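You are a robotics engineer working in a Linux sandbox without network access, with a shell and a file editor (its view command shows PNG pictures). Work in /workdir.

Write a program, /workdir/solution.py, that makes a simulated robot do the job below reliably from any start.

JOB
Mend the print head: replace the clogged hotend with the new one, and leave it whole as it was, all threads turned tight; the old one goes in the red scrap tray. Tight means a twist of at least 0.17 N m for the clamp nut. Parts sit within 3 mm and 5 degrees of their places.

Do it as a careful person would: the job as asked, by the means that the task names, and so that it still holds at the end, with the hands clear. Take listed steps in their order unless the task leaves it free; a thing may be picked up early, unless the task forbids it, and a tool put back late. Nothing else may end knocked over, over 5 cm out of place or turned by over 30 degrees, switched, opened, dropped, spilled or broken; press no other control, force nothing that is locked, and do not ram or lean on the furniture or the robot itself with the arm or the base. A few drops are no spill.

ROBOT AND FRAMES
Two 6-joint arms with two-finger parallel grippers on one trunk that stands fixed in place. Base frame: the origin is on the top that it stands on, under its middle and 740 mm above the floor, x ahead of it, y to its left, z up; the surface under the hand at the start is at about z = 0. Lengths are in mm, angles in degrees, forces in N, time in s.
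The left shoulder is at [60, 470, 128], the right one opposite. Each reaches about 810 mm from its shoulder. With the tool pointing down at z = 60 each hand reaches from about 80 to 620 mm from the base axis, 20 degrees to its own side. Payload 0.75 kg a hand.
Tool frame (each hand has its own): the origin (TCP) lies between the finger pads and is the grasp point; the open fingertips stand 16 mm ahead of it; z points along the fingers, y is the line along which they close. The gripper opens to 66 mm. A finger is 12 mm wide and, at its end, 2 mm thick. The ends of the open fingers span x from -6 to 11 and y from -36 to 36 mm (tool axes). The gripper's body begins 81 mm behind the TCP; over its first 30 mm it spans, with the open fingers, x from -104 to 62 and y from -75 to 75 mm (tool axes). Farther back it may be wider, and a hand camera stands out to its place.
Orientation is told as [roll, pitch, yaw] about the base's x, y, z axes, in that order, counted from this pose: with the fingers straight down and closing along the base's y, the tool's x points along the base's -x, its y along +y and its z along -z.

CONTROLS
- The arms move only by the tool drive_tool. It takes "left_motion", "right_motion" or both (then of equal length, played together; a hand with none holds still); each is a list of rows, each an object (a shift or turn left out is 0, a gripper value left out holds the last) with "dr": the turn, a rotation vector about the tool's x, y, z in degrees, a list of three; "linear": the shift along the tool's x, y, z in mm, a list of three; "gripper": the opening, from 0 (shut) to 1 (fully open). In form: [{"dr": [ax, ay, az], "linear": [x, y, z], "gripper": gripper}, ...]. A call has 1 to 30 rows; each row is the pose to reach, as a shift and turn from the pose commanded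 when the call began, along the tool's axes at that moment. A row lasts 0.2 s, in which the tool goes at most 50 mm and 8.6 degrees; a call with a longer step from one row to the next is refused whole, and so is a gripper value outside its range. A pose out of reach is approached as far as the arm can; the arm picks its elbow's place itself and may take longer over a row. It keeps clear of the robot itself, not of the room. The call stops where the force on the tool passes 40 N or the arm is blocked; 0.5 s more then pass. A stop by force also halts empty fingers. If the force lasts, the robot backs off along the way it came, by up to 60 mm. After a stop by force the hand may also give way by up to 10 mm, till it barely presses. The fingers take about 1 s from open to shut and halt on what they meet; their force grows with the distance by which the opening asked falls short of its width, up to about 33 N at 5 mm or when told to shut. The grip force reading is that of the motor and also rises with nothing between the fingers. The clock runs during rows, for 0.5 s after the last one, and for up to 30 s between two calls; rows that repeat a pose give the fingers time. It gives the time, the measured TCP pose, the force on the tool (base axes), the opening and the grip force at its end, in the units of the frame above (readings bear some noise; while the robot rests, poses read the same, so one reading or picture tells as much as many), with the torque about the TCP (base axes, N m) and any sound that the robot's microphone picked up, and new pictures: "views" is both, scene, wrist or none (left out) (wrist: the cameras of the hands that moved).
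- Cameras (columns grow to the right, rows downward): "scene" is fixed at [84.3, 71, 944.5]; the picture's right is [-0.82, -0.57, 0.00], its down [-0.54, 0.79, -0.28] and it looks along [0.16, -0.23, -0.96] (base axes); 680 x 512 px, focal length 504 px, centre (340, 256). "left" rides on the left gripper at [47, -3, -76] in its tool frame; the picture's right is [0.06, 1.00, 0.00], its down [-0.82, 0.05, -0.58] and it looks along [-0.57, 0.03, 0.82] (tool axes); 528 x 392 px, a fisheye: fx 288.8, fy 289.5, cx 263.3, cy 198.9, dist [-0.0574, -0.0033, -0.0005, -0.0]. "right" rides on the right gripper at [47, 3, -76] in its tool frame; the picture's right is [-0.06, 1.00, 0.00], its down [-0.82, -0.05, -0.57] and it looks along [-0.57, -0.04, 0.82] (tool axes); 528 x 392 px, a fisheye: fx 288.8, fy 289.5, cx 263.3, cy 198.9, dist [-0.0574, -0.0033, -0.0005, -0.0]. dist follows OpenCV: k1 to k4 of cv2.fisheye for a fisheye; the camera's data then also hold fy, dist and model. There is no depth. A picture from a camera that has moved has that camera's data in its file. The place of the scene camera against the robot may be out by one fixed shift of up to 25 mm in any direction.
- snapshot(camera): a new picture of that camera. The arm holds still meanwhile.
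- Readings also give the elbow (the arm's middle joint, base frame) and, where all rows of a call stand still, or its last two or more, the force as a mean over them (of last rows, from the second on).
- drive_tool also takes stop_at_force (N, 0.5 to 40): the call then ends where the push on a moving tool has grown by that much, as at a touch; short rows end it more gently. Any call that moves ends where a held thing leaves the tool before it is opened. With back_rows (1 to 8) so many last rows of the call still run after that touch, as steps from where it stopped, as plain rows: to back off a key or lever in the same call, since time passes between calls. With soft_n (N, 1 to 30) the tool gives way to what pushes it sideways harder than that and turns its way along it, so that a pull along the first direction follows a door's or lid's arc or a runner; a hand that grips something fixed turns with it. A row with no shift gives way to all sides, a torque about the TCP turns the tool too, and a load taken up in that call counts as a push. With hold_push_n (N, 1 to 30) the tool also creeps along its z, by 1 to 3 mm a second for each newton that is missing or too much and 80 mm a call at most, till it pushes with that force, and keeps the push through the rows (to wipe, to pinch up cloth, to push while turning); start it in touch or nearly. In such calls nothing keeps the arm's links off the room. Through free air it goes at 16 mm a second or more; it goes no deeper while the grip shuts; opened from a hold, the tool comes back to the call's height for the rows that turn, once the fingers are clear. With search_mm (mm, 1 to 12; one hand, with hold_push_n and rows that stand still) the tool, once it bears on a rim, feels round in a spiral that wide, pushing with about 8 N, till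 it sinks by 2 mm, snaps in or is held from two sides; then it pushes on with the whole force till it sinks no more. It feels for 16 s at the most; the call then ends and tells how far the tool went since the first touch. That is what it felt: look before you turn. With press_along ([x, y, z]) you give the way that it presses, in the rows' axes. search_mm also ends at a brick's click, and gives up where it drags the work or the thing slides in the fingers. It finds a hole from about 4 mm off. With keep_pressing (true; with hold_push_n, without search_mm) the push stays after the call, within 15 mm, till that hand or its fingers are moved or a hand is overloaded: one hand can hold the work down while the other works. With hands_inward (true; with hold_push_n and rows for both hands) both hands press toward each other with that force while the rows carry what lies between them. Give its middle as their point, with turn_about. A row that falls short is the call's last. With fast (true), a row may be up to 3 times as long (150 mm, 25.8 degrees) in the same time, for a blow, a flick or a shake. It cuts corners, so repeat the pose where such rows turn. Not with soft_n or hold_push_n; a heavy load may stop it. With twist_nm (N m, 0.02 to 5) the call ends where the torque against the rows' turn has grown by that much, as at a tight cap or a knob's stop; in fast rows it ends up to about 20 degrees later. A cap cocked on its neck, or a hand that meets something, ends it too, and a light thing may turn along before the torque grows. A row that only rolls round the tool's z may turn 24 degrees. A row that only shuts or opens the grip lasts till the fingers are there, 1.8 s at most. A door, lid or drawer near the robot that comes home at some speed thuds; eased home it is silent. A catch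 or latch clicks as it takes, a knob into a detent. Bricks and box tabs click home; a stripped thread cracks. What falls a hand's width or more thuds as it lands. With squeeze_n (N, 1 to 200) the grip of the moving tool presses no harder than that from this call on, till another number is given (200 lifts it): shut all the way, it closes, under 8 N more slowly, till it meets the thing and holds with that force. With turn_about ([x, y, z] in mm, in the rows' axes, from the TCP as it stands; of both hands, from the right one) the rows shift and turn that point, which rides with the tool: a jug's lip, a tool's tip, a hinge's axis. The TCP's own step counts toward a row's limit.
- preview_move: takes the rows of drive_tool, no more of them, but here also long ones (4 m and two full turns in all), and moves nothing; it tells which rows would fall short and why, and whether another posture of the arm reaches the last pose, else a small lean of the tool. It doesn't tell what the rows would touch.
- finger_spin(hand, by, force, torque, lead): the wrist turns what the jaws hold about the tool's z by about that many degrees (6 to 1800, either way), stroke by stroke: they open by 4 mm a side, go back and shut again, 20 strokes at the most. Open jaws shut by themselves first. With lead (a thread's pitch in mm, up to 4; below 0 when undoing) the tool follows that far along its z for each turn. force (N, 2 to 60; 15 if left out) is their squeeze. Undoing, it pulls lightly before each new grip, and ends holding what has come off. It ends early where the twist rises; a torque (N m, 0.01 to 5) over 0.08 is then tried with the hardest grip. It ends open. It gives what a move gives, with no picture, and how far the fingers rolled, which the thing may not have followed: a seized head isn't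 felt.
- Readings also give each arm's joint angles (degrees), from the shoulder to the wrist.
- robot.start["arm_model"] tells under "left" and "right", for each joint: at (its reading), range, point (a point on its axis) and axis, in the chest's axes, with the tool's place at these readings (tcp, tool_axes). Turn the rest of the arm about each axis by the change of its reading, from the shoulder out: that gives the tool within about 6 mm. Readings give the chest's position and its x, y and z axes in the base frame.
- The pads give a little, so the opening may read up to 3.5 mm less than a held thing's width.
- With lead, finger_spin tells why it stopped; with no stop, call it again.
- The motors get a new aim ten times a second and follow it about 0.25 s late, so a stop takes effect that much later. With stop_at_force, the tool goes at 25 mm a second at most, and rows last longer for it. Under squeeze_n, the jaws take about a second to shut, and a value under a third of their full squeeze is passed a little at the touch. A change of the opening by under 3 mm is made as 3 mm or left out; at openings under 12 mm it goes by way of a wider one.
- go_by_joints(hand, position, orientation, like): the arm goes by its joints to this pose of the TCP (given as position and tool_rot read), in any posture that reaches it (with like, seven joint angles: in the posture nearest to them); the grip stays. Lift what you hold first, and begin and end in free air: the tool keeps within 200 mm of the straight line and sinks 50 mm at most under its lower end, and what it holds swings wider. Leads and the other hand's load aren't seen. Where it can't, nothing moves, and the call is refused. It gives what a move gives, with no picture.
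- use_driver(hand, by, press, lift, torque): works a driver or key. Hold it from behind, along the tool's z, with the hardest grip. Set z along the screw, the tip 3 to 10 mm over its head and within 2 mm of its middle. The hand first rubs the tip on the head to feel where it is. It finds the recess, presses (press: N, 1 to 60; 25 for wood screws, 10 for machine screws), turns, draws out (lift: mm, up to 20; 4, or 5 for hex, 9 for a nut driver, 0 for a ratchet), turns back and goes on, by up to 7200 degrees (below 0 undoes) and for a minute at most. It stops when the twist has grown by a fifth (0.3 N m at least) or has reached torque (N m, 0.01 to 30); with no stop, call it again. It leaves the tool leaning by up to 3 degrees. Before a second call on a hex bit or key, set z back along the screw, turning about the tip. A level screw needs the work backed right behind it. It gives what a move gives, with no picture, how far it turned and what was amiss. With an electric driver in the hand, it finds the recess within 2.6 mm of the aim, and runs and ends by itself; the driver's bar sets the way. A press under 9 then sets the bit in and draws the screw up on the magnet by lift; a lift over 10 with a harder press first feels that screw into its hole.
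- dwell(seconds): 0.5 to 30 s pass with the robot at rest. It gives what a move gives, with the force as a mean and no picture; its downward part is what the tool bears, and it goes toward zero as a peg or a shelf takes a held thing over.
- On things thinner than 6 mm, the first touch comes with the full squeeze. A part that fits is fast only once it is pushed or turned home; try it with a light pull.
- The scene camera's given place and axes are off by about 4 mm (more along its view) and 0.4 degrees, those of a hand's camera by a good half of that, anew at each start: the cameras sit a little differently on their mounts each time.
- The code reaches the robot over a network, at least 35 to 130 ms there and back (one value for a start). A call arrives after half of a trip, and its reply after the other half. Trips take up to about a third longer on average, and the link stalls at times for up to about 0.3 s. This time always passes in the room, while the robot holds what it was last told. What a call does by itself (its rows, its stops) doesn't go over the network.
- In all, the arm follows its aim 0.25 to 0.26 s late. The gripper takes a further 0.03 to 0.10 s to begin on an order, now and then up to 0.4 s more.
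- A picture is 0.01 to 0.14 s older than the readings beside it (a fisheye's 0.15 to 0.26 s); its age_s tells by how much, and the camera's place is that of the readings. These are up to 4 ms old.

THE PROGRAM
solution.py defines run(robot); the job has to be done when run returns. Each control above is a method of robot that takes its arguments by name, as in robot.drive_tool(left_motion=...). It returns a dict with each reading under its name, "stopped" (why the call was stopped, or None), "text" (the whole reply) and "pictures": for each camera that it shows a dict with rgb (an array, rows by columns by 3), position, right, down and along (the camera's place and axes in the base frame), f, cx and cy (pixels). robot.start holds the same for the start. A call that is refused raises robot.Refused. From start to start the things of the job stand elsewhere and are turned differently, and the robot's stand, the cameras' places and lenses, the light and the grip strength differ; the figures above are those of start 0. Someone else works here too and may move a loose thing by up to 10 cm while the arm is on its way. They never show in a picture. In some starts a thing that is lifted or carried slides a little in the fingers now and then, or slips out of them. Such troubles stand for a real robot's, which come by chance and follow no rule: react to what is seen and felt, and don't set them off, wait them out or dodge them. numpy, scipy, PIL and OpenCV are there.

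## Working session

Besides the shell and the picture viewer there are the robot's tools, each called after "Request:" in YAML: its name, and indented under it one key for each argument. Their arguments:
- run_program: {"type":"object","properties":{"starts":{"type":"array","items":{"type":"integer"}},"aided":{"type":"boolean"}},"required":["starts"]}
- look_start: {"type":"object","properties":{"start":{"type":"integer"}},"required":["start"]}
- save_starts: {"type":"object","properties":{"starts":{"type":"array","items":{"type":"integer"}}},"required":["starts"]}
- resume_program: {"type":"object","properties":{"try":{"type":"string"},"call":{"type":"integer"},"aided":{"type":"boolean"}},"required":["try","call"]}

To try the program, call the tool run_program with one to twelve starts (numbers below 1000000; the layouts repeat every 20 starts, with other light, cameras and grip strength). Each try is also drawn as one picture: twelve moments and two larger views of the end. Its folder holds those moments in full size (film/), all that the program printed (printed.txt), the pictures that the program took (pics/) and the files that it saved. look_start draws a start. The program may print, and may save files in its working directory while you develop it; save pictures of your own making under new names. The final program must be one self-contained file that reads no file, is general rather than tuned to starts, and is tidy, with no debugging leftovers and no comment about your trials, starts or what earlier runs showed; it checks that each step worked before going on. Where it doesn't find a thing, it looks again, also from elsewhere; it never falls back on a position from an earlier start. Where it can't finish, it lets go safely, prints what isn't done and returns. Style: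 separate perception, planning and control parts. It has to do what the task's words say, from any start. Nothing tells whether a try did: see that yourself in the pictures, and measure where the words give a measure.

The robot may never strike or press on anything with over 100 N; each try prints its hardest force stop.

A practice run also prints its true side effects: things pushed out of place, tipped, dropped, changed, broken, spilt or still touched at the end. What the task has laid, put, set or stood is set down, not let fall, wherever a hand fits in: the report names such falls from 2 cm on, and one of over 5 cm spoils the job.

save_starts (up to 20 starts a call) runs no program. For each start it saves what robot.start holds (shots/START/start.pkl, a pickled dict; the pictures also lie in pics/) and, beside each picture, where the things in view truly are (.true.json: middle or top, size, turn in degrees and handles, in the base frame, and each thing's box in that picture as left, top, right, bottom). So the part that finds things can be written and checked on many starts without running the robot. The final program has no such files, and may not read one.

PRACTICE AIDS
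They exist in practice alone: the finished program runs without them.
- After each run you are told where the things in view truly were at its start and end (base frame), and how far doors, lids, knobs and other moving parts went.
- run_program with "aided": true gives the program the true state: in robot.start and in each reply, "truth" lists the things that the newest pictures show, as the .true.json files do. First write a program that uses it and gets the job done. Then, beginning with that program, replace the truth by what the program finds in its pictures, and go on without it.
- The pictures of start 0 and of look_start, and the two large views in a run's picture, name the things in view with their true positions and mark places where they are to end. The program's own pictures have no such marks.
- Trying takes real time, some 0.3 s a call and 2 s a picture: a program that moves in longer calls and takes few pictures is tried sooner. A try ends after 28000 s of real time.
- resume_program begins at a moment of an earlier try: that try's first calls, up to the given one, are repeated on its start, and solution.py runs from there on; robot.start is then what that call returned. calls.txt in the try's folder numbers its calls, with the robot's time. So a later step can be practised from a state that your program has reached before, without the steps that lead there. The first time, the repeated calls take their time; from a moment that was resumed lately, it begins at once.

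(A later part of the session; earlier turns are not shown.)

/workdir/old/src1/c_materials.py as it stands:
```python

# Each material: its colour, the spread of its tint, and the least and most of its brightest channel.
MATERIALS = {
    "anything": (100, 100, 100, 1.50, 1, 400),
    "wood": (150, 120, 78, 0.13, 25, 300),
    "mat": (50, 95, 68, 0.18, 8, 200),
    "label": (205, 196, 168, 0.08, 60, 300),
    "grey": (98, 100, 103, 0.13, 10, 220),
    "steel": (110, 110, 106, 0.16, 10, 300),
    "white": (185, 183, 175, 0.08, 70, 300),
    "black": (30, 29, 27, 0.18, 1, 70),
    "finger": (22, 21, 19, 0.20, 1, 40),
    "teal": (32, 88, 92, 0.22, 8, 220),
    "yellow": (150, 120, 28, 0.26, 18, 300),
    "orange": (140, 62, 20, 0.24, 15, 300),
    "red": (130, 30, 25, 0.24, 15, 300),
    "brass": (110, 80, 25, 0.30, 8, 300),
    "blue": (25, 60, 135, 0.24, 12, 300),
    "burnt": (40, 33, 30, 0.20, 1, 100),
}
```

```bash
cd /workdir && cat src/c_materials.py src/c_parts.py
```

```text
# =============================================================================
# The things of the job
# =============================================================================

# Each material: its tint (see tint_of) under sheen and at its deepest, the spread about that
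# stretch of tints, and the least and the most of its brightest channel.
MATERIALS = {
    "anything": (0.00, 0.00, 0.01, 0.00, 1.50, 1, 400),
    "wood": (0.11, -0.23, 0.19, -0.36, 0.09, 25, 300),
    "mat": (-0.25, -0.15, -0.50, -0.21, 0.09, 8, 200),
    "label": (0.04, -0.12, 0.05, -0.16, 0.07, 60, 300),
    "grey": (-0.02, 0.03, 0.04, -0.07, 0.11, 10, 220),
    "steel": (0.00, 0.00, 0.06, -0.12, 0.20, 10, 300),
    "white": (0.00, -0.02, 0.02, -0.07, 0.08, 70, 300),
    "black": (0.00, 0.00, 0.06, -0.10, 0.16, 1, 90),
    "finger": (0.00, 0.00, 0.08, -0.12, 0.18, 1, 75),
    "burnt": (0.05, -0.03, 0.16, -0.12, 0.18, 1, 100),
    "teal": (-0.32, 0.00, -0.95, 0.08, 0.12, 8, 220),
    "yellow": (0.14, -0.58, 0.19, -1.35, 0.13, 18, 300),
    "orange": (0.44, -0.28, 0.74, -0.80, 0.16, 15, 300),
    "bore": (0.20, -0.10, 0.70, -0.60, 0.22, 1, 60),
    "red": (0.65, -0.06, 1.25, -0.22, 0.19, 15, 300),
    "brass": (0.15, -0.40, 0.28, -0.90, 0.22, 8, 300),
    "blue": (-0.18, 0.36, -0.65, 0.64, 0.15, 12, 300),
}

# The work frame rides on the kit: its origin lies on the table under the middle of the clamp,
# and its x runs along the hotend, toward the motor.
BOARD_TOP = 9.3
BOARD_X, BOARD_Y = (-79.8, 140.0), (-300.0, 300.0)
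TRAY_FLOOR = 3.5
STUD_TOP = 52.0
THREAD_PITCH = 1.0
MOTOR_TOP = (19.0, 3.0, 39.3)


def cradle(y):
    return [box("grey", (-44.6, -34.6), (y - 5.8, y + 5.8), (BOARD_TOP, 15.5)),
            box("grey", (-26.6, -8.8), (y - 8.7, y + 8.7), (BOARD_TOP, 13.5)),
            box("grey", (-26.6, -8.8), (y + 8.7, y + 13.8), (BOARD_TOP, 16.5)),
            box("grey", (-26.6, -8.8), (y - 13.8, y - 8.7), (BOARD_TOP, 16.5))]


def hotend(block, nozzle):
    return Shape([box(block, (-7.9, 7.9), (-7.9, 7.9), (-26.6, -14.8), cut=0.5).moved(turn(y=90)),
                  rod(nozzle, 3.5, (-29.6, -26.6)),
                  rod("steel", 11, (-11.6, 16.2)), rod("steel", 5, (16.2, 18), outlined=False),
                  rod("steel", 7.9, (18, 22)), rod("steel", 6, (22, 28.2)), rod("steel", 7.9, (28.2, 32))], spacing=1.0)


@lru_cache(maxsize=64)
def fingers(opening):
    """Both fingers, in the tool's frame."""
    solids = []
    for side in (-1, 1):
        def section(x, y, z):
            return [(x[i], side * (opening / 2 + y[j]), z) for i, j in ((0, 0), (1, 0), (1, 1), (0, 1))]
        tip, knuckle = section((-1.16, 8.55), (-0.08, 2.28), 16), section((-30, 32), (6, 29), -50)
        solids += [Solid("finger", tip, section((-21.35, 19.94), (5.61, 26.7), -40)),
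                   Solid("finger", section((-21, 23), (5, 29), -37), knuckle, outlined=False),
                   Solid("finger", knuckle, section((-30, 27), (6, 29), -75), outlined=False)]
    return Shape(solids, spacing=1.0)


GRIPPER_BODY = Shape([
    box("finger", (-24, 24), (-75, 75), (-105, -73)),
    box("finger", (20, 62), (-10, 10), (-100, -73)),
    box("finger", (-106, -30), (-27, 27), (-145, -95)),
    box("finger", (-32, 32), (-32, 32), (-235, -100)),
], spacing=15)
CARRIAGE = Shape([
    box("teal", (-52, 63), (-34, 34), (9, 15.4)),
    box("steel", (20, 62), (-21, 21), (15.3, 23.1), cut=3.9),
    box("black", (20.1, 61.9), (-20.9, 20.9), (23.1, 31.8), cut=3.9, outlined=False),
    box("steel", (20, 62), (-21, 21), (31.8, 39.2), cut=3.9),
    box("teal", (11, 20), (-12, 12), (15.3, 39.3)),
    *[post("teal", (0, y), 7, (15.3, 31)) for y in (-18, 18)],
    post("steel", (0, -18), 2.94, (31, 50.8)),
    post("steel", (0, 18), 2.88, (31, 41.1)),
    *[post("steel", (-31, y), 2.26, (15.3, 22.8)) for y in (-22.45, 22.45)],
])
FIXTURES = Shape([
    box("grey", (-59, 70.5), (-40.4, 40.4), (BOARD_TOP, 15.1)),
    box("black", (-52.7, 64.7), (-34.7, 34.7), (9, 15.12), outlined=False),
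    *cradle(125), *cradle(200), *CARRIAGE.solids,
])
PLANK = box("wood", BOARD_X, BOARD_Y, (0, BOARD_TOP))
GROUND = Shape([PLANK, box("grey", (-900, 900), (-900, 900), (-50, 0))], spacing=100)
BEHIND_BOARD = Shape([Solid("label", *[[(x, -600, z), (x, 600, z), (600, 600, z), (600, -600, z)]
                                       for x, z in ((160, 0), (270, 270))])], spacing=100)
CAMERA_POLE = Shape([post("grey", (0, 0), 50, (0, 90)), post("grey", (0, 0), 30, (90, 900))], spacing=100)


@dataclass(eq=False)
class Part:
    """A loose thing."""

    name: str
    shape: Shape
    colour: str               # the material that it is spotted by
    patch: float              # how many square mm of that show, roughly
    twins: list               # the turns that leave it looking the same
    stances: list             # the turns in which it can lie on a flat top
    seat: np.ndarray = None   # its pose in the print head
    entry: float = 0.0        # how far over its seat it can first meet the head
    grips: list = None        # the tool's poses on it that suit the print head, the best first
    loose_grips: list = None  # those that serve to move it or to turn it over


def turns(axis, step, span=360):
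    return [turn(**{axis: angle}) for angle in range(0, span, step)]


def grips(pinch, pad, leans, rolls=(0,), yaws=(0,)):
    """Tool poses with the point pad of the tool on the point pinch of a part.

    The tool leans toward its camera, which then sees under what it holds.
    """
    return [shift(*pinch) @ turn(z=yaw) @ turn(x=roll) @ turn(y=-lean) @ FINGERS_DOWN @ inverse(shift(*pad))
            for lean, roll, yaw in product(leans, rolls, yaws)]


ALL_ROUND = range(0, 360, 15)
HOTEND_ROLLS = sorted(range(-24, 25, 4), key=abs)

KIT = Part("repair kit", Shape([PLANK, box("label", (-76, -62), (-50, 50), (8, BOARD_TOP + 0.2)), *FIXTURES.solids]),
           "teal", 3500, [np.eye(4)], [np.eye(4)])
TRAY = Part("scrap tray", Shape([
    box("red", (-53, 53), (-63, 63), (0, TRAY_FLOOR), cut=3),
    *[box("red", x, (-62, 62), (1, 21.7)) for x in ((-55, -52), (52, 55))],
    *[box("red", (-52, 52), y, (1, 21.7)) for y in ((-65, -62), (62, 65))],
], spacing=3.0), "red", 14000, turns("z", 180), [np.eye(4)])
SHROUD = Part("fan shroud", Shape([
    box("yellow", (-15.9, 15.9), (-27.9, 27.9), (30.2, 32.95)),
    *[box("yellow", (-15.9, 15.9), y, (0, 30.2)) for y in ((-27.9, -26.1), (26.1, 27.9))],
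    *[post("yellow", (0, y), 6.15, (0.1, 30.2)) for y in (-22, 22)],
    box("black", (-14.95, 14.95), (-14.95, 14.95), (32.95, 42.95), cut=1.5),
    post("white", (0, 0), 5.85, (35, 42.97)),
], spacing=1.0), "yellow", 1300, turns("z", 180), turns("y", 90, 270) + [turn(x=90)],
    seat=shift(-31, 0, 15.3), entry=8.5,
    grips=grips((1, 0, 26), (3, 0, 8), (20,)), loose_grips=grips((0, 0, 20), (3, 0, 10), ALL_ROUND, yaws=(0, 90)))
NUT = Part("clamp nut", Shape([
    *[slab("red", circle(12.07, 6), (4.3, 14), smooth=True).moved(turn(z=angle)) for angle in (15, 45)],
    post("brass", (0, 0), 4.88, (0, 14.02)),
    post("bore", (0, 0), 3.42, (-0.02, 14.04)),
], spacing=1.0), "red", 500, turns("z", 30), turns("y", 90, 270),
    seat=shift(0, -18, 45), entry=7.5,
    grips=grips((0, 0, 7), (0, 0, 12), (0,)), loose_grips=grips((0, 0, 9), (3, 0, 12), ALL_ROUND))
CLAMP = Part("hotend clamp", Shape([
    box("orange", (-2.6, 2.6), (-11.5, 11.5), (7, 14.15)),
    *[box("orange", (-2.6, 2.6), y, (0.5, 7)) for y in ((-12, -6.5), (6.5, 12))],
    *[post("orange", (0, y), 7.05, (0.6, 13.75)) for y in (-17.95, 17.95)],
    *[post("bore", (0, y), 3.22, (0.3, 13.8)) for y in (-17.95, 17.95)],
], spacing=1.0), "orange", 550, turns("z", 180), turns("y", 90, 270),
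    seat=shift(0, 0, 31), entry=21.5,
    grips=grips((0, 0, 8), (3, 0, 12), (15,)), loose_grips=grips((0, 0, 7), (3, 0, 13), ALL_ROUND))
OLD, NEW = (Part(name, hotend(block, nozzle), block, 280, turns("x", 90), turns("x", 30, 90),
                 seat=shift(-25, 0, 31), entry=8.5, grips=grips((5, 0, 0), (3, 0, 11), (15, 5), HOTEND_ROLLS),
                 loose_grips=grips((2, 0, 0), (3, 0, 11), (0, 15, -15, 30, -30), HOTEND_ROLLS, (0, 180)))
            for name, block, nozzle in (("clogged hotend", "burnt", "burnt"), ("new hotend", "blue", "brass")))
```

```bash
cd /workdir && cat src/d_vision.py src/e_finding.py
```

```text
# =============================================================================
# Perception: pictures, colours, and fitting shapes to edges
# =============================================================================

MATERIAL_NAMES = list(MATERIALS)
MATERIAL_TABLE = np.array(list(MATERIALS.values()), float)
ANYTHING = MATERIAL_NAMES.index("anything")


def tint_of(rgb):
    """Red against green, blue against green, and brightness, all as logarithms."""
    logs = np.log(np.maximum(rgb, 0) + 10.0)
    return np.stack([logs[..., 0] - logs[..., 1], logs[..., 2] - logs[..., 1], logs.max(-1)], -1)


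def likeness(rgb, material):
    """How well colours go with materials (0 to 1), whatever shade lies on them."""
    table, tint = MATERIAL_TABLE[material], tint_of(rgb)
    from_pale, stretch = tint[..., :2] - table[..., :2], table[..., 2:4] - table[..., :2]
    depth = np.clip((from_pale * stretch).sum(-1) / (stretch ** 2).sum(-1), 0, 1)
    shade = tint[..., 2] - np.clip(tint[..., 2], np.log(table[..., 5] + 10), np.log(table[..., 6] + 10))
    off = (norm(from_pale - depth[..., None] * stretch) / table[..., 4]) ** 2 + (shade / 0.35) ** 2
    return 1 / (1 + off / 3) ** 2


class View:
    """One picture, with its lens and the pose of its camera."""

    def __init__(self, picture, balance=(1.0, 1.0, 1.0)):
        self.rgb = picture["rgb"].astype(np.float32) * np.float32(balance)
        self.focal = np.array([picture["f"], picture.get("fy", picture["f"])])
        self.centre = np.array([picture["cx"], picture["cy"]])
        self.dist = picture.get("dist") if picture.get("model") == "fisheye" else None
        self.told = shift(*picture["position"])
        axes = np.c_[picture["right"], picture["down"], picture["along"]]
        self.told[:3, :3] = Rotation.from_matrix(axes).as_matrix()
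        self.pose = self.told.copy()
        self.clear = np.ones(self.rgb.shape[:2], bool)

    def _stretch(self, angle):
        return 1 + sum(k * angle ** (2 * i + 2) for i, k in enumerate(self.dist))

    def project(self, local):
        """Pixels of points given in the camera's frame."""
        if self.dist is None:
            return local[..., :2] / np.maximum(local[..., 2:], 1e-6) * self.focal + self.centre
        radius = np.maximum(norm(local[..., :2]), 1e-9)
        angle = np.arctan2(radius, local[..., 2])
        return local[..., :2] * (angle * self._stretch(angle) / radius)[..., None] * self.focal + self.centre

    def rays(self, pixels):
        """Unit rays of pixels, in the camera's frame."""
        flat = (np.asarray(pixels, float) - self.centre) / self.focal
        if self.dist is None:
            return unit(np.concatenate([flat, np.ones_like(flat[..., :1])], -1))
        radius = angle = np.maximum(norm(flat), 1e-9)
        for _ in range(7):
            angle = radius / self._stretch(angle)
        return np.concatenate([flat * (np.sin(angle) / radius)[..., None], np.cos(angle)[..., None]], -1)

    def pixels(self, points):
        return self.project(carry(inverse(self.pose), points))

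    def at_height(self, pixels, z):
        """Where the rays of pixels meet the level z."""
        rays = self.rays(pixels) @ self.pose[:3, :3].T
        return self.pose[:3, 3] + rays * (z - self.pose[2, 3]) / np.minimum(rays[..., 2:], -1e-3)

    def shows(self, pixels, margin=4):
        rows, columns = self.clear.shape
        u, v = pixels[..., 0], pixels[..., 1]
        inside = (u > margin) & (u < columns - 1 - margin) & (v > margin) & (v < rows - 1 - margin)
        if self.dist is not None:
            inside &= norm((pixels - self.centre) / self.focal) < 0.92
        return inside & self.clear[np.clip(v, 0, rows - 1).astype(int), np.clip(u, 0, columns - 1).astype(int)]

    def mask_out(self, shape, pose):
        """Leave aside the pixels that this shape covers."""
        covered = np.zeros(self.clear.shape, np.uint8)
        for solid in shape.solids:
            points = np.linspace(solid.corners[:, None], solid.corners[None], 7).reshape(-1, 3)
            outline = cv2.convexHull(self.pixels(carry(pose, points)).round().astype(np.int32))
            cv2.fillConvexPoly(covered, outline, 1)
        self.clear &= cv2.dilate(covered, np.ones((5, 5), np.uint8)) == 0

    def colours(self, pixels):
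        grid = pixels.reshape(len(pixels), -1, 2).astype(np.float32)
        found = cv2.remap(self.rgb, grid, None, cv2.INTER_LINEAR, borderMode=cv2.BORDER_REPLICATE)
        return found.reshape(pixels.shape[:-1] + (3,))

    def cast(self, pixels, things):
        """Distance, material and normal of what each pixel should show of things, as (shape, pose)."""
        rays = self.rays(pixels)
        distance = np.full(len(rays), np.inf)
        material, normal = np.full(len(rays), ANYTHING), np.zeros((len(rays), 3))
        for shape, pose in things:
            camera = inverse(pose) @ self.pose
            origin, local = camera[:3, 3], rays @ camera[:3, :3].T
            for solid in shape.solids:
                toward = solid.middle - origin
                near = np.flatnonzero(toward @ toward - (local @ toward) ** 2 < solid.radius ** 2)
                if len(near):
                    reach, entered = solid.hit(origin, local[near])
                    nearer = reach < distance[near]
                    near = near[nearer]
                    distance[near], normal[near] = reach[nearer], solid.normals[entered[nearer]] @ pose[:3, :3].T
                    material[near] = MATERIAL_NAMES.index(solid.material)
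        return distance, material, normal


class Edges:
    """A shape's visible edge points in one view, each with the picture's edges that it may belong to."""

    STEP = 0.5

    def __init__(self, view, shape, pose, others, reach):
        self.view = view
        local = inverse(view.pose) @ pose
        facing = np.einsum("nij,nj->ni", shape.sides, inverse(local)[:3, 3] - shape.points) > 0
        index = np.flatnonzero((facing[:, 0] != facing[:, 1]) | (shape.sharp & facing[:, 0]))
        points = carry(local, shape.points[index])
        pixels = view.project(points)
        keep = view.shows(pixels) & (points[:, 2] > 5)
        index, points, pixels = index[keep], points[keep], pixels[keep]
        things = [(shape, pose)] + list(others)
        keep = view.cast(pixels, things)[0] > norm(points) - 0.6
        index, points, pixels = index[keep], points[keep], pixels[keep]
        along = view.project(points + 0.1 * shape.tangents[index] @ local[:3, :3].T) - pixels
        self.index, self.points, self.pixels = index, shape.points[index], pixels
        self.across = unit(along) @ np.array([[0.0, 1.0], [-1.0, 0.0]])
        if not len(index):
            self.weights, self.places, self.merits = np.zeros(0), np.zeros((0, 1)), np.zeros((0, 1))
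            return
        beside = pixels + np.array([-2.2, -0.5, 0.5, 2.2])[:, None, None] * self.across
        _, material, normal = (np.split(found, 4) for found in view.cast(beside.reshape(-1, 2), things))
        alone = np.where((material[0] == material[1]) & (material[2] == material[3]), 1.0, 0.25)
        distinct = np.where(material[1] != material[2], 1.0, np.where(norm(normal[1] - normal[2]) > 0.5, 0.3, 0.02))
        self.weights = shape.weights[index] * np.minimum(norm(along) * 5, 1.0) * alone * distinct
        self._search(unit(along), material[1], material[2], reach)

    def _search(self, along, before, after, reach):
        """Find the steps in colour across each edge point and rate them."""
        steps = np.arange(-reach - 3, reach + 3.01, self.STEP)
        lines = (self.pixels[:, None, None] + steps[:, None, None] * self.across[:, None, None]
                 + np.array([-1.5, -0.5, 0.5, 1.5])[:, None] * along[:, None, None])
        profile = self.view.colours(lines).mean(2)
        smooth = gaussian_filter1d(profile, 1.0, axis=1)
        slope = norm(gaussian_filter1d(profile, 1.2, axis=1, order=1))
        left, middle, right = slope[:, 3:-5], slope[:, 4:-4], slope[:, 5:-3]
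        peak = (middle > left) & (middle >= right)
        places = steps[4:-4] + self.STEP * np.clip((right - left) / (4 * middle - 2 * left - 2 * right + 1e-6), -1, 1)
        contrast = middle / np.sqrt(smooth[:, 4:-4].mean(-1) + 25)
        match = likeness(smooth[:, :-8], before[:, None]) * likeness(smooth[:, 8:], after[:, None])
        merits = peak * contrast ** 2 / (contrast ** 2 + 0.3 ** 2) * (0.03 + 0.97 * np.sqrt(match))
        merits *= self.view.shows(lines[:, 4:-4, 1], 1)
        best = np.argsort(-merits, 1)[:, :5]
        self.places, self.merits = np.take_along_axis(places, best, 1), np.take_along_axis(merits, best, 1)

    def moved(self, pose):
        """How far each point lies across its edge from where it was sampled, with the shape at this pose."""
        return ((self.view.pixels(carry(pose, self.points)) - self.pixels) * self.across).sum(1)

    def pulls(self, moved, blur):
        """Each point's distance to its likeliest edge, and how much that counts."""
        misses = self.places - moved[:, None]
        votes = self.merits / (1 + (misses / blur) ** 2) ** 2
        best = np.arange(len(votes)), votes.argmax(1)
        return misses[best], votes[best] * self.weights


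class Fit:
    """The pose at which a shape's edges lie best on those of the views.

    slack is how far the pose may be from the guess, along and about the axes of the pivot.
    score is the share of the expected edges that were found, support their number, and
    spread the covariance that is left along and about the pivot's axes.
    """

    def __init__(self, views, shape, guess, slack, others=(), reaches=(10, 4), pivot=None, start=None):
        pivot = guess if pivot is None else pivot
        mount = inverse(pivot) @ guess
        prior = np.diag(1 / np.square(np.asarray(slack, float)))
        state = np.zeros(6) if start is None else to_vector(inverse(pivot) @ start @ inverse(mount))

        def posed(vector):
            return pivot @ to_pose(vector) @ mount

        def moved(vector):
            return [edges.moved(posed(vector)) for edges in self.edges]

        for reach in reaches:
            self.edges = [Edges(view, shape, posed(state), others, reach) for view in views]
            rates = np.stack([np.concatenate(moved(state + 0.01 * axis)) for axis in np.eye(6)], 1) / 0.01
            for blur in np.geomspace(reach, 1.5, 8):
                pulls = [edges.pulls(offsets, blur) for edges, offsets in zip(self.edges, moved(state))]
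                misses, votes = map(np.concatenate, zip(*pulls))
                weighted = rates.T * votes / blur ** 2
                sureness = weighted @ rates + prior
                state = state + np.linalg.solve(sureness, weighted @ misses - prior @ state)
        self.pose, self.state, self.misses, self.votes = posed(state), state, misses, votes
        self.support = votes.sum()
        self.score = self.support / (sum(edges.weights.sum() for edges in self.edges) + 3)
        self.spread = np.linalg.inv(sureness)



# =============================================================================
# Perception: finding the things
# =============================================================================

BENCH_X, BENCH_Y = (-320.0, 165.0), (-400.0, 400.0)
BACKGROUNDS = ("wood", "mat", "grey")
CONVINCING = 0.2


def colour_balance(rgb):
    """Gains for red, green and blue that make the greys in a picture grey, and then the wood like wood."""
    colours = rgb[::2, ::2].reshape(-1, 3).astype(float)
    colours = colours[(colours.min(1) > 20) & (colours.max(1) > 50) & (colours.max(1) < 250)]
    gains = np.ones(3)
    for colour, spread in (((100, 100, 100), 0.3), ((149, 124, 87), 0.2)):
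        ratios = colours * gains / np.array(colour)
        ratios = ratios / ratios[:, 1:2]
        alike = ratios[norm(np.log(ratios)) < spread]
        if len(alike) > 1000:
            gains = gains / np.median(alike, 0)
    return gains


def coloured(view, material):
    """Which pixels show this material rather than the bench."""
    rgb = cv2.GaussianBlur(view.rgb, (0, 0), 0.8)
    like, *rivals = (likeness(rgb, MATERIAL_NAMES.index(name)) for name in (material, *BACKGROUNDS))
    return (like > 0.4) & (like >= np.max(rivals, 0)) & view.clear


def patches(view, part, others):
    """The middle pixels of patches on the bench that have the part's colour and about its size."""
    mask = coloured(view, part.colour)
    pixels = np.argwhere(mask)[:, ::-1]
    points = view.at_height(pixels, 20)
    keep = view.shows(pixels) & ((part.name == KIT.name) | within(points, BENCH_X, BENCH_Y))
    keep[keep] = view.cast(pixels[keep], others)[1] != MATERIAL_NAMES.index(part.colour)
    if not keep.any():
        return []
    mask[mask] = keep
    pixels, sizes = pixels[keep], norm(points[keep] - view.pose[:3, 3]) / view.focal[0]
    bridge = 1 + int(0.35 * np.sqrt(part.patch) / np.median(sizes))
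    labels = cv2.connectedComponents(cv2.dilate(mask.astype(np.uint8), np.ones((bridge, bridge), np.uint8)))[1][mask]
    oddness = np.abs(np.log(np.bincount(labels, sizes ** 2) / part.patch + 1e-9))
    return [pixels[labels == label].mean(0) for label in np.argsort(oddness)[:4] if oddness[label] < 1.6]


def rendering(view, shape, pose, others):
    """Sample pixels that should show the shape, and the material of each."""
    corners = np.clip(view.pixels(carry(pose, shape.points[::3])), 0, view.clear.shape[::-1])
    count = 90 if PLANK in shape.solids else 28
    pixels = np.stack(np.meshgrid(*np.linspace(corners.min(0), corners.max(0), count).T), -1).reshape(-1, 2)
    pixels = pixels[view.shows(pixels)]
    distance, material, _ = view.cast(pixels, [(shape, pose)])
    seen = np.isfinite(distance)
    seen[seen] = view.cast(pixels[seen], others)[0] > distance[seen] - 1
    return pixels[seen], material[seen]


def colour_match(view, shape, pose, others):
    """How well the picture has the shape's colours where it should, each material counting alike (0 to 1)."""
    pixels, materials = rendering(view, shape, pose, others)
    if len(pixels) < 20:
        return 0.0
    weights = 1 / (np.bincount(materials)[materials] + 0.1 * len(pixels))
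    return np.average(likeness(view.colours(pixels), materials), weights=weights)


def rated_fit(view, shape, guess, slack, others, reaches=(10, 5, 3), **options):
    """A fit, with a merit that rates edges and colours together."""
    fit = Fit([view], shape, guess, slack, others, reaches, **options)
    fit.merit = fit.score * colour_match(view, shape, fit.pose, others)
    return fit


def best(fits):
    """The best of these fits if it is convincing, else None."""
    fits = [fit for fit in fits if fit]
    dbg("      merits", np.array([fit.merit for fit in fits]))  #DEV
    return max((fit for fit in fits if fit.merit > CONVINCING), key=lambda fit: fit.merit, default=None)


def fit_near(view, part, guess, slack, others, pivot=None):
    """Fit a part that should be within a few times slack of the guess."""
    pivot = guess if pivot is None else pivot
    nudges = [np.zeros(6)] + [sign * axis * slack for axis in np.eye(6) for sign in (-1, 1)
                              if axis @ slack >= axis @ (3, 3, 3, 8, 8, 8)]
    starts = [pivot @ to_pose(nudge) @ inverse(pivot) @ guess for nudge in nudges]
    return best(rated_fit(view, part.shape, guess, slack, others, pivot=pivot, start=start) for start in starts)


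def laid(part, stance, x, y, yaw=0.0):
    """The part's pose when it lies on the board or the table."""
    level = BOARD_TOP if part.name != KIT.name and within(np.array([x, y]), BOARD_X, BOARD_Y) else 0.0
    return shift(x, y, level - carry(stance, part.shape.corners)[:, 2].min()) @ turn(z=yaw) @ stance


def aimed(view, part, pose, pixel, others):
    """The pose, shifted on the level till the part's colour would be centred on the pixel."""
    pixels, materials = rendering(view, part.shape, pose, others)
    marked = pixels[materials == MATERIAL_NAMES.index(part.colour)]
    if not len(marked):
        return pose
    wanted, drawn = view.at_height(np.array([pixel, marked.mean(0)]), 20)
    return shift(*(wanted - drawn)) @ pose


def fit_at_patch(view, part, pixel, others):
    """Fit a part that lies in any stance and heading where this pixel looks."""
    x, y, _ = view.at_height(pixel, 20)
    poses = [aimed(view, part, laid(part, stance, x, y, yaw), pixel, others)
             for stance in part.stances for yaw in ALL_ROUND]
    poses.sort(key=lambda pose: -colour_match(view, part.shape, pose, others))
    slack = (6, 6, 4, 6, 6, 10) if part.grips else (12, 12, 12, 0.6, 0.6, 10)
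    return best(rated_fit(view, part.shape, pose, slack, others) for pose in poses[:10])


def search(view, part, others):
    """The best fit of the part at any patch of its colour."""
    return best(fit_at_patch(view, part, pixel, others) for pixel in patches(view, part, others))


def fit_kit(view, tool, others):
    """Fit the kit in a hand's picture, about the tool; search more widely where that comes out poor."""
    fit = rated_fit(view, KIT.shape, np.eye(4), (2, 2, 2, 1, 1, 1), others, (8, 3), pivot=tool)
    if fit.merit > 0.33 and norm(fit.state) < 2.5:
        return fit
    starts = [view.pose @ turn(x, y) @ inverse(view.pose) for x, y in product((0, -4, 4), repeat=2)]
    return best(rated_fit(view, KIT.shape, np.eye(4), (8, 8, 8, 4, 4, 4), others, (24, 12, 6, 3), pivot=tool, start=start)
                for start in starts + [fit.pose])


def fit_mount(views, mount):
    """The camera's true pose on the tool, from views of the fingers by their opening; None if these disagree."""
    found = []
    for opening, view in views.items():
        view.pose = mount
        fits = [Fit([view], fingers(opening), np.eye(4), (2, 2, 2, 0.2, 0.2, 0.2), (), (10, 5, 2), mount, shift(x, y))
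                for x, y in product((0, -3, 3), repeat=2)]
        found.append(max(fits, key=lambda fit: fit.score))
        dbg("mount", opening, found[-1].score, found[-1].state)  #DEV
    states = np.array([fit.state for fit in found])
    if min(fit.score for fit in found) < 0.35 or np.ptp(states, axis=0).max() > 1.5:
        return None
    return mount @ inverse(to_pose(states.mean(0)))


def is_bare(view, part, pose, others):
    """Whether only wood shows where the part is to stand."""
    footprint = cv2.convexHull(carry(pose, part.shape.corners)[:, :2].astype(np.float32))[:, 0]
    patch = Shape([slab("wood", cv2.boxPoints(cv2.minAreaRect(footprint)), (BOARD_TOP, BOARD_TOP + 1))])
    pixels, materials = rendering(view, patch, np.eye(4), others)
    return len(pixels) < 20 or np.mean(likeness(view.colours(pixels), materials) < 0.15) < 0.15


def nearest_twin(part, pose, like):
    """Of the poses in which the part looks the same, the one turned least from like."""
    return min((pose @ twin for twin in part.twins), key=lambda twin: gap(twin, like)[1])


class Bench:
    """Where the things are, as far as known; what a hand holds is not listed."""

    def __init__(self):
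        self.poses = {KIT: np.eye(4), **{part: part.seat for part in (SHROUD, NUT, CLAMP, OLD)}}

    def things(self, *but):
        return [(part.shape, pose) for part, pose in self.poses.items() if part not in but]

    def off_seat(self, part):
        """The part's distance and angle from its seat."""
        if part not in self.poses:
            return np.inf, np.inf
        distance, angle = gap(nearest_twin(part, self.poses[part], part.seat), part.seat)
        return distance, tilt_of(self.poses[part]) if part is NUT else angle

    def kit_as_built(self):
        """The kit together with the parts that sit in the print head."""
        solids = [solid.moved(pose) for part, pose in self.poses.items() for solid in part.shape.solids
                  if part is KIT or part is not TRAY and self.off_seat(part)[0] < 10]
        return replace(KIT, shape=Shape(solids))

    def in_tray(self, part):
        if part not in self.poses or TRAY not in self.poses:
            return False
        corners = carry(inverse(self.poses[TRAY]) @ self.poses[part], part.shape.corners)
        return within(corners, *np.c_[TRAY.shape.corners.min(0), TRAY.shape.corners.max(0)][:2]).all()
```

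```bash
cd /workdir && cat src/f_planning.py
```

```text
# =============================================================================
# Planning: reach, room, routes and grips
# =============================================================================

JOINTS = [0, 1, 3, 4, 5, 6]


class Setback(Exception):
    """A step went wrong; it may be tried again."""


class Chain:
    """An arm's kinematics, in the base frame."""

    def __init__(self, start, side):
        model = start["arm_model"][side]
        chest = shift(*start["chest position"])
        chest[:3, :3] = np.array(start["chest axes"]).T
        self.zero = np.array(model["at"])[JOINTS]
        self.limits = np.array(model["range"])[JOINTS]
        self.points = carry(chest, model["point"])[JOINTS]
        self.axes = unit(np.array(model["axis"])[JOINTS] @ chest[:3, :3].T)
        tool = shift(*model["tcp"])
        tool[:3, :3] = Rotation.from_matrix(np.array(model["tool_axes"]).T).as_matrix()
        self.tool = chest @ tool

    def solve(self, joints):
        """The tool's pose, its rates per degree of each joint, and a point on each joint."""
        link, points, axes = np.eye(4), [], []
        for point, axis, angle in zip(self.points, self.axes, joints - self.zero):
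            points.append(carry(link, point))
            axes.append(link[:3, :3] @ axis)
            link = link @ shift(*point) @ turn(*(axis * angle)) @ shift(*-point)
        tool, points, axes = link @ self.tool, np.array(points), np.array(axes)
        return tool, np.vstack([np.radians(np.cross(axes, tool[:3, 3] - points)).T, axes.T]), points

    def pose(self, joints):
        return self.solve(joints)[0]

    def joints(self, pose, near):
        """The joint angles for a pose, nearest to the given ones; None where there are none."""
        joints = np.array(near, float)
        for _ in range(25):
            tool, rates, _ = self.solve(joints)
            miss = difference(pose, tool)
            if np.abs(miss).max() < 1e-3:
                return joints
            step = np.linalg.solve(rates.T @ rates + 1e-4 * np.eye(6), rates.T @ miss)
            joints += step * min(1.0, 25 / np.abs(step).max())
        return None


class ArmModel:
    """Where an arm truly is in the work frame.

    Each joint's reading is off by a slowly changing angle, and the kit may be nudged on the table.
    A Kalman filter keeps track of both, from the hand's pictures of the kit.
    """

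    def __init__(self, start, side):
        self.chain = Chain(start, side)
        self.surveyed = np.eye(4)
        self.errors = np.zeros(9)
        self.spread = np.diag(np.square([1.5, 1, 1, 2, 2, 2, 20, 20, 2]))
        self.corrected_at = self.chain.zero

    @property
    def frame(self):
        """The work frame in the base frame."""
        return shift(*self.errors[6:8]) @ self.surveyed @ turn(z=self.errors[8])

    def place_kit(self, frame):
        """Begin anew from a rough pose of the kit."""
        self.surveyed, self.errors[6:] = frame, 0
        self.spread[6:], self.spread[:, 6:] = 0, 0
        self.spread[6:, 6:] = np.diag(np.square([20, 20, 2]))

    def pose(self, joints):
        return inverse(self.frame) @ self.chain.pose(joints + self.errors[:6])

    def correct(self, joints, fit):
        """Take in a fit of the kit about the tool."""
        seen = inverse(fit.pose) @ self.pose(joints)
        axes = np.kron(np.eye(2), (self.frame @ seen)[:3, :3])
        noise = axes @ fit.spread @ axes.T + 0.05 ** 2 * np.eye(6)
        travel = np.abs(joints - self.corrected_at) @ [1, 1, 1, 0.5, 0.5, 0.1]
        drift = np.array([1, 1, 1, 3, 3, 3]) * (1e-3 + 5e-4 * travel)
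        nudge = np.array([1, 1, 0.1]) * (0.1 + max(0.0, norm(fit.state[:3]) - 1.5 - 0.05 * travel) ** 2)
        spread, before = self.spread + np.diag(np.r_[drift, nudge]), self.errors
        for _ in range(3):
            tool, rates, _ = self.chain.solve(joints + self.errors[:6])
            lever = np.radians(np.cross([0, 0, 1], tool[:3, 3] - self.frame[:3, 3]))
            rates = np.c_[rates, -np.eye(6)[:, :2], -np.r_[lever, 0, 0, 1]]
            gain = spread @ rates.T @ np.linalg.inv(rates @ spread @ rates.T + noise)
            self.errors = before + gain @ (difference(self.frame @ seen, tool) + rates @ (self.errors - before))
        self.spread, self.corrected_at = spread - gain @ rates @ spread, joints

    def joints(self, pose, near=None):
        """The joint readings at which the tool truly has this pose; None where there are none."""
        goal = self.frame @ pose
        if near is None:
            bearing = heading(goal[:3, 3] - self.chain.points[0]) * self.chain.axes[0, 2]
            near = np.array([bearing, 15.0, 90.0, 0.0, 75.0, 0.0])
            tool, rates, _ = self.chain.solve(near)
            near[5] = difference(goal, tool)[5] * np.sign(rates[5, 5])
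        joints = self.chain.joints(goal, near + self.errors[:6])
        return None if joints is None else wrap(joints - self.errors[:6])

    def is_easy(self, joints):
        """Whether these joint angles keep off their limits, and the forearm off the camera's pole."""
        if joints is None:
            return False
        margin = np.array([6, 6, 20, 6, 6, 8])
        elbow, _, wrist = self.chain.solve(joints + self.errors[:6])[2][2:5]
        inside = (joints > self.chain.limits[:, 0] + margin) & (joints < self.chain.limits[:, 1] - margin)
        return inside.all() and norm(np.linspace(elbow, wrist, 20)[:, :2]).min() > 85

    def reaches(self, pose):
        return self.is_easy(self.joints(pose))

    def line(self, start, goal, step):
        """Joint angles that take the TCP straight from these joint angles to the goal; None if it cannot."""
        begin = self.pose(start)
        distance, angle = gap(begin, goal)
        end = self.joints(goal, start if angle < 30 else None)
        if end is None:
            return None
        count = int(max(distance / step, np.abs(end - start).max() / 7.5)) + 1
        path = []
        for share in np.arange(1, count + 1) / count:
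            between = start + share * (end - start)
            pose = self.pose(between)
            pose[:3, 3] = begin[:3, 3] + share * (goal[:3, 3] - begin[:3, 3])
            path.append(self.joints(pose, between))
        return None if any(joints is None for joints in path) else path


def hand_points(opening):
    return np.vstack([fingers(opening).skin, GRIPPER_BODY.skin])


def clearance(points, things, enough=30.0):
    """The least distance from the points to the things; below zero where one is inside."""
    least = enough
    for shape, pose in things:
        local = carry(inverse(pose), points)
        local = local[local[:, 2] < shape.corners[:, 2].max() + least]
        for solid in shape.solids:
            near = local[norm(local - solid.middle) < solid.radius + max(least, 0)]
            if len(near):
                least = min(least, (near @ solid.normals.T - solid.offsets).max(1).min())
    return least


def obstacles(model, bench, *but):
    fixed = [(FIXTURES, np.eye(4)), (BEHIND_BOARD, np.eye(4)), (CAMERA_POLE, inverse(model.frame))]
    return fixed + bench.things(KIT, *but)


def plan_route(model, bench, joints, goal, points, margin=11.0):
    """Poses that lead to the goal: straight up, across at the lowest clear level, straight down.

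    points are those of the hand and its load, in the tool's frame.
    """
    start = model.pose(joints)
    things = obstacles(model, bench) + [(GROUND, np.eye(4))]
    detours = [[], [shift(x=-start[0, 3]) @ start, shift(x=-goal[0, 3]) @ goal]]
    for detour, rise in product(detours, range(0, 130, 6)):
        level = min(start[2, 3], goal[2, 3]) + rise
        corners = [at_level(pose, max(pose[2, 3], level)) for pose in (start, *detour, goal)]
        path = [model.joints(corners[0], joints)]
        for corner in corners[1:]:
            if path[-1] is not None:
                path += model.line(path[-1], corner, 12) or [None]
        if path[-1] is None or not all(map(model.is_easy, path[3:-2])):
            continue
        if clearance(np.vstack([carry(model.pose(step), points) for step in path]), things, margin) >= margin:
            return corners + [goal]
    raise Setback("there is no clear way for the hand")


@dataclass
class Move:
    """One hand takes a part from pose to target."""

    side: str
    part: Part
    pose: np.ndarray
    grip: np.ndarray
    target: np.ndarray


def width_in(part, grip):
    return np.ptp(carry(inverse(grip), part.shape.corners)[:, 1])


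def opening_for(part, grip):
    return min(66, round(width_in(part, grip)) + 11)


def viewpoint(tool):
    """Where the hand's camera sees well what this tool pose would grip."""
    return shift(z=42) @ tool @ shift(x=15)


def room_for_hand(model, bench, part, pose, grip):
    """How far the open hand keeps from other things in this grip; below zero where it cannot grip so."""
    tool = pose @ grip
    points = carry(tool, hand_points(opening_for(part, grip)))
    sunk = min(0.0, clearance(carry(pose, part.shape.corners), [(GROUND, np.eye(4))]))
    if clearance(points, [(GROUND, np.eye(4))]) - sunk < 0.3:
        return -1.0
    room = clearance(points, obstacles(model, bench, part))
    return room if room < 0 or model.reaches(tool) and model.reaches(shift(z=15) @ viewpoint(tool)) else -1.0


def slant(tool):
    return tilt_of(tool @ FINGERS_DOWN)


def plan_move(models, bench, part, choice, targets, spare=0.0):
    """The easiest way for one of the arms to take the part to one of the targets; None if there is none.

    The targets are all turned alike; spare is the room that the hand needs there.
    """
    options = []
    for grip in choice:
        there = slant(targets[0] @ grip)
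        for twin in part.twins if there < 48 else []:
            pose = bench.poses[part] @ twin
            here, askew = slant(pose @ grip), abs(90 - angle_between((pose @ grip)[:3, 1], (0, 0, 1)))
            if here < 48 and askew < 27:
                cost = here ** 2 + there ** 2 + gap(grip, choice[0])[1] ** 2 * (choice is part.grips)
                options.append((cost + 3 * askew ** 2 + gap(pose, targets[0])[1], pose, grip))
    options.sort(key=lambda option: option[0])
    rooms = {}
    for least, side, index in product((4.0, 0.0), models, range(len(options))):
        _, pose, grip = options[index]
        if (side, index) not in rooms:
            rooms[side, index] = room_for_hand(models[side], bench, part, pose, grip)
        for target in targets if rooms[side, index] >= least else []:
            if room_for_hand(models[side], bench, part, target, grip) >= spare:
                return Move(side, part, pose, grip, target)
    return None


def free_spots(model, bench, part, stance, near):
    """Poses on the bare board that this arm reaches, the nearest first."""
    places = sorted(product(range(-40, 111, 10), range(-260, 261, 10)), key=lambda place: norm(np.subtract(place, near)))
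    things = obstacles(model, bench, part)
    poses = (laid(part, stance, x, y) for x, y in places if abs(y) > 60)
    spots = (pose for pose in poses if clearance(carry(pose, part.shape.skin) * (1, 1, 0) + (0, 0, 12), things) > 16
             and model.reaches(viewpoint(shift(*pose[:3, 3]) @ part.grips[0])))
    return list(islice(spots, 80))


def plan_fitting(models, bench, part):
    """How the right hand takes the part straight to its seat."""
    return plan_move({"right": models["right"]}, bench, part, part.grips, [part.seat])


def plan_parking(models, bench, part, choice):
    """How a hand stands the part on a free spot, upright or as nearly so as one grip allows."""
    for stance in (np.eye(4), turn(y=90), turn(y=-90))[:3 if tilt_of(bench.poses[part]) > 100 else 1]:
        spots = free_spots(models["right"], bench, part, stance, (0, 80 if bench.poses[part][1, 3] > 45 else -80))
        move = spots and plan_move(models, bench, part, choice, spots, spare=10.0)
        if move:
            return move
    return None


def tray_spot(bench):
    """The old hotend's pose in the middle of the scrap tray."""
    x, y, z = bench.poses[TRAY][:3, 3]
    return shift(x, y, z + TRAY_FLOOR + 11)
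```

```bash
cd /workdir && cat src/g_control.py
```

```text
# =============================================================================
# Control: one soft arm
# =============================================================================

PLAY = np.array([0.1, 0.55, 0.3, 0.2, 0.2, 0.05])        # degrees by which friction holds each joint back
STIFFNESS = np.array([1.1, 5.0, 4.0, 0.65, 1.6, 0.12])   # N m for each degree that a joint trails
FINGERTIPS = (3.0, 0.0, 13.0)


class Arm:
    """Moves one hand to true poses in the work frame.

    Each joint trails its command by a sag, which is learnt on the way (lag), and by its friction,
    which turns with the direction of travel (PLAY). Both are added to the commands.
    """

    def __init__(self, robot, side):
        self.robot, self.side = robot, side
        self.model = ArmModel(robot.start, side)
        self.chain = self.model.chain
        self._read(robot.start)
        self.command, self.lag = self.joints.copy(), np.zeros(6)

    def _read(self, reply):
        self.reply = reply  #DEV
        told = shift(*reply[self.side + "_position"])
        told[:3, :3] = Rotation.from_euler("xyz", reply[self.side + "_tool_rot"], degrees=True).as_matrix()
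        coarse = np.array(reply[self.side + "_joint angles"])[JOINTS]
        fine = self.chain.joints(told @ FINGERS_DOWN, coarse)
        self.joints = coarse if fine is None else fine
        self.opening = reply[self.side + "_gripper_width"]
        self.force = np.array(reply[self.side + "_contact_force"])
        self.torque = np.array(reply[self.side + "_wrist_torque"])

    @property
    def pose(self):
        return self.model.pose(self.joints)

    def height_over(self, pose):
        return carry(self.pose, FINGERTIPS)[2] - carry(pose, FINGERTIPS)[2]

    def drive(self, commands, opening=None, free=True, **options):
        """Play joint commands as rows; free says that the hand touches nothing."""
        rows = [self.command]
        for command in commands:
            distance, angle = gap(self.chain.pose(rows[-1]), self.chain.pose(command))
            count = int(max(distance / 45, angle / (23 if options.get("fast") else 8.2))) + 1
            rows += list(np.linspace(rows[-1], command, count + 1)[1:])
        size = 7 if options.get("fast") else 20
        for first in range(1, len(rows), size):
            batch, before = rows[first:first + size], self.joints
            origin = inverse(self.chain.pose(self.command))
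            steps = [to_vector(origin @ self.chain.pose(command)).tolist() for command in batch]
            motion = [{"linear": step[:3], "dr": step[3:]} for step in steps]
            if opening is not None:
                motion[0]["gripper"] = float(np.clip(opening / 66, 0, 1))
            reply = self.robot.drive_tool(**{self.side + "_motion": motion}, **options)
            self._read(reply)
            trace("drive", side=self.side, cmd=batch[-1], q=self.joints, pose=self.pose, reply=reply)  #DEV
            if reply.get("heard") or reply["stopped"]: dbg("!!", reply["time"], reply.get("heard"), reply["stopped"])  #DEV
            if reply["stopped"]:
                self.command = self.joints.copy()
                raise Setback(f"the {self.side} arm was stopped: {reply['stopped']}")
            bumped = free and self.force[2] > 10
            if free and not bumped:
                self._learn_lag(batch, before)
            self.command = batch[-1]
            if bumped:
                self.relax()
                raise Setback(f"the {self.side} hand met something")

    def _learn_lag(self, commands, before):
        """Follow the middle of each joint's play from what the last commands did."""
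        strain = np.clip(self.command - before - self.lag, -PLAY, PLAY)
        for change in np.diff([self.command, *commands], axis=0):
            strain = np.clip(strain + change, -PLAY, PLAY)
        lead, moved = commands[-1] - self.joints, self.joints - before
        if len(commands) == 1:
            strain = np.sign(moved) * PLAY
        self.lag = self.lag + np.where(np.abs(moved) > 0.12, 0.5 * (lead - strain - self.lag), 0)
        self.lag = np.clip(self.lag, lead - 1.1 * PLAY, lead + 1.1 * PLAY)

    def _command_for(self, joints, coming_from):
        return joints + self.lag + PLAY * np.clip((joints - coming_from) / 0.03, -1, 1)

    def _joints_for(self, pose):
        joints = self.model.joints(pose, self.joints)
        if joints is None:
            raise Setback(f"a pose is out of the {self.side} arm's reach")
        return joints

    def go(self, *poses, step=30.0, free=True):
        """Move straight from pose to pose, by step mm a row."""
        joints, commands = self.joints, []
        for pose in poses:
            path = self.model.line(joints, pose, step)
            if path is None:
                raise Setback(f"a pose is out of the {self.side} arm's reach")
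            commands += [self._command_for(*pair) for pair in zip(path, [joints] + path)]
            joints, commands = path[-1], commands + commands[-1:]
        self.drive(commands, free=free)

    def settle(self, pose, point=FINGERTIPS, across=0.4, height=0.7, angle=0.8, tries=10):
        """Nudge the joints till this point of the tool is where the pose has it."""
        tip, main = shift(*point), [0, 1, 4]
        for _ in range(tries):
            miss = difference(pose @ tip, self.pose @ tip)
            if norm(miss[:2]) < across and abs(miss[2]) < height and norm(miss[3:]) < angle:
                break
            change = self._joints_for(pose) - self.joints
            if norm(miss[3:]) < angle and np.abs(change[2:4]).max() < angle / 2:
                rates = np.array([carry(self.model.pose(self.joints + 0.1 * axis), point) - carry(self.pose, point)
                                  for axis in np.eye(6)[main]]) / 0.1
                fine = np.linalg.solve(rates.T, miss[:3])
                change = np.zeros(6)
                change[main] = np.where(np.abs(fine) * norm(rates) > 0.6 * np.array([across, height, across]), fine, 0)
            else:
                change[np.abs(change) < [0.05, 0.08, 0.15, 0.15, 0.15, 0.2]] = 0
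            self.drive([self._command_for(self.joints + 0.8 * change, self.joints)])
        dbg("   settle", _, difference(pose @ tip, self.pose @ tip))  #DEV

    def lower(self, pose, beyond):
        """Go straight down toward the pose, and at most so far beyond it, till something bears the hand."""
        aim, joints = self.height_over(pose), self.joints
        while aim > -beyond and self.height_over(pose) - aim < 3.5:
            aim = max(aim - 2.5, -beyond)
            joints, coming_from = self._joints_for(shift(z=aim) @ pose), joints
            self.drive([self._command_for(joints, coming_from)], free=False)
            dbg("   lower", aim, difference(self.pose @ shift(*FINGERTIPS), pose @ shift(*FINGERTIPS)), self.force)  #DEV
        return self.height_over(pose)

    def push(self, pose, force, point=FINGERTIPS):
        """Keep over this pose, at the present height, and bear down with this force; below zero it pulls up."""
        joints = self._joints_for(shift(z=self.height_over(pose)) @ pose)
        tool, rates, _ = self.chain.solve(joints)
        load = np.array([0.0, 0.0, -force])
        torques = (np.degrees(rates[:3].T @ load) + rates[3:].T @ np.cross(tool[:3, :3] @ point, load)) / 1000
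        command = joints + self.lag + torques / STIFFNESS
        self.drive([(self.command + command) / 2, command], free=False)
        dbg("   push", force, difference(self.pose @ shift(*point), pose @ shift(*point)), self.force)  #DEV

    def relax(self):
        """Stop bearing on anything, without moving."""
        self.drive([self.joints + self.lag] * 2, free=False)

    def set_fingers(self, opening, squeeze=200):
        self.drive([self.command] * 2, opening, free=False, squeeze_n=squeeze)

    def roll(self, wrist, rise=0.0, step=22.0):
        """Turn the wrist alone to this angle, by step degrees a row, while the hand rises."""
        end = self.chain.joints(shift(z=rise) @ self.chain.pose(self.command), self.command)
        end[5] = wrist
        count = int(abs(wrist - self.command[5]) / step) + 1
        self.drive([*np.linspace(self.command, end, count + 1)[1:], end], free=False, fast=step > 8)


class Hand(Arm):
    """An arm with its camera and what it holds."""

    def __init__(self, robot, side, bench):
        super().__init__(robot, side)
        self.bench, self.outward = bench, 1 if side == "left" else -1
        picture = self._picture()
        self.balance = colour_balance(picture["rgb"])
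        self.mount = inverse(self.chain.pose(self.joints)) @ View(picture).told
        self.calibrated = self.resting = False
        self.held = self.grip = None

    def _picture(self):
        reply = self.robot.snapshot(camera=self.side)
        self.shot = reply  #DEV
        return reply["pictures"][self.side]

    def travel(self, goal):
        """Go to the goal over whatever stands in the way."""
        points = hand_points(round(self.opening))
        if self.held:
            points = np.vstack([points, carry(inverse(self.grip), self.held.shape.skin)])
        self.go(*plan_route(self.model, self.bench, self.joints, goal, points))
        self.resting = False

    def rest(self):
        """Go up, and aside to where the arm hides nothing."""
        if not self.resting:
            shoulder = self.chain.points[0]
            goal = inverse(self.model.frame) @ shift(shoulder[0] + 200, shoulder[1], 230) @ FINGERS_DOWN
            self.go(at_level(self.pose, max(self.pose[2, 3], 105)), goal, step=45)
            self.resting = True

    def arrive(self):
        """Come from the rest to the kit, and learn from the pictures how camera and hand truly stand."""
        self.travel(shift(-10, 45 * self.outward, 130) @ FINGERS_DOWN)
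        self.look()
        for x, y in () if self.calibrated else ((30, 95), (60, 150), (20, 240)):
            self.go(shift(x, y * self.outward, 105) @ FINGERS_DOWN)
            views = {}
            for opening in (44, 66):
                self.set_fingers(opening)
                picture = self._picture()
                self.balance = colour_balance(picture["rgb"])
                views[self.opening] = View(picture, self.balance)
            mount = fit_mount(views, self.mount)
            if mount is not None:
                self.mount, self.calibrated = mount, True
                break
        self.set_fingers(66)
        for y, z in ((20, 110), (70, 150), (0, 150)):
            self.go(shift(-10, y * self.outward, z) @ FINGERS_DOWN)
            if self.look().sees_kit and self.calibrated:
                return
        raise Setback(f"the {self.side} camera does not make out the kit and its fingers")

    def look(self):
        """A view from the hand; where it shows the print head, the hand's pose is set right by it."""
        view = View(self._picture(), self.balance)
        view.pose = self.pose @ self.mount
        view.mask_out(fingers(round(self.opening)), self.pose)
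        others = self.bench.things(KIT)
        if self.held:
            others.append((self.held.shape, self.pose @ inverse(self.grip)))
        fit = view.shows(view.pixels(CARRIAGE.skin)).mean() > 0.2 and fit_kit(view, self.pose, others)
        view.sees_kit = bool(fit)
        if fit:
            self.model.correct(self.joints, fit)
            view.pose = self.pose @ self.mount
            dbg("  look", self.side, len(PICS), "t", self.reply["time"], fit.merit, fit.support, fit.state)  #DEV
        else: dbg("  look", self.side, len(PICS), "t", self.reply["time"], "no kit")  #DEV
        keep_view(self, view)  #DEV
        return view

    def look_at_load(self):
        """Look, and see how the held part sits in the fingers."""
        view = self.look()
        self.check_hold()
        guess, pivot = self.pose @ inverse(self.grip), self.pose @ shift(*FINGERTIPS)
        roll, spin = 8 if self.held in (OLD, NEW) else 0.7, 10 if self.held is NUT else 0.7
        for slack in ((2, 0.3, 2, roll, 5, spin), (5, 0.5, 5, roll, 15, spin)):
            fit = fit_near(view, self.held, guess, slack, self.bench.things(), pivot)
            if fit and (fit.merit > 0.35 or slack[0] > 2):
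                self.grip = inverse(fit.pose) @ self.pose
                dbg("  load", fit.merit, fit.support, fit.state, "+-", np.sqrt(np.diag(fit.spread)))  #DEV
                keep_fit(self.held, fit)  #DEV
                return view
        raise Setback(f"the {self.held.name} is not made out between the fingers")

    def close_on(self, part, pose):
        """Grip the part, which has this pose."""
        grip = inverse(pose) @ self.pose
        self.set_fingers(width_in(part, grip) - 9)
        dbg("  closed", part.name, self.opening, width_in(part, grip))  #DEV
        if abs(self.opening + 1 - width_in(part, grip)) > 4:
            self.set_fingers(opening_for(part, grip))
            raise Setback(f"the fingers missed the {part.name}")
        self.held, self.grip, self.gripped = part, grip, self.opening
        del self.bench.poses[part]

    def check_hold(self):
        if self.held and self.opening < self.gripped - 4:
            part, self.held = self.held, None
            raise Setback(f"the {part.name} slipped out of the fingers")

    def let_go(self):
        self.relax()
        self.set_fingers(opening_for(self.held, self.grip))
        self.bench.poses[self.held], self.held = self.pose @ inverse(self.grip), None

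    def withdraw(self):
        """Draw the open fingers back from what they held, to where the camera sees it."""
        back = self.pose @ shift(z=-18)
        self.go(back, step=10)
        self.travel(viewpoint(back @ shift(z=18)))
```

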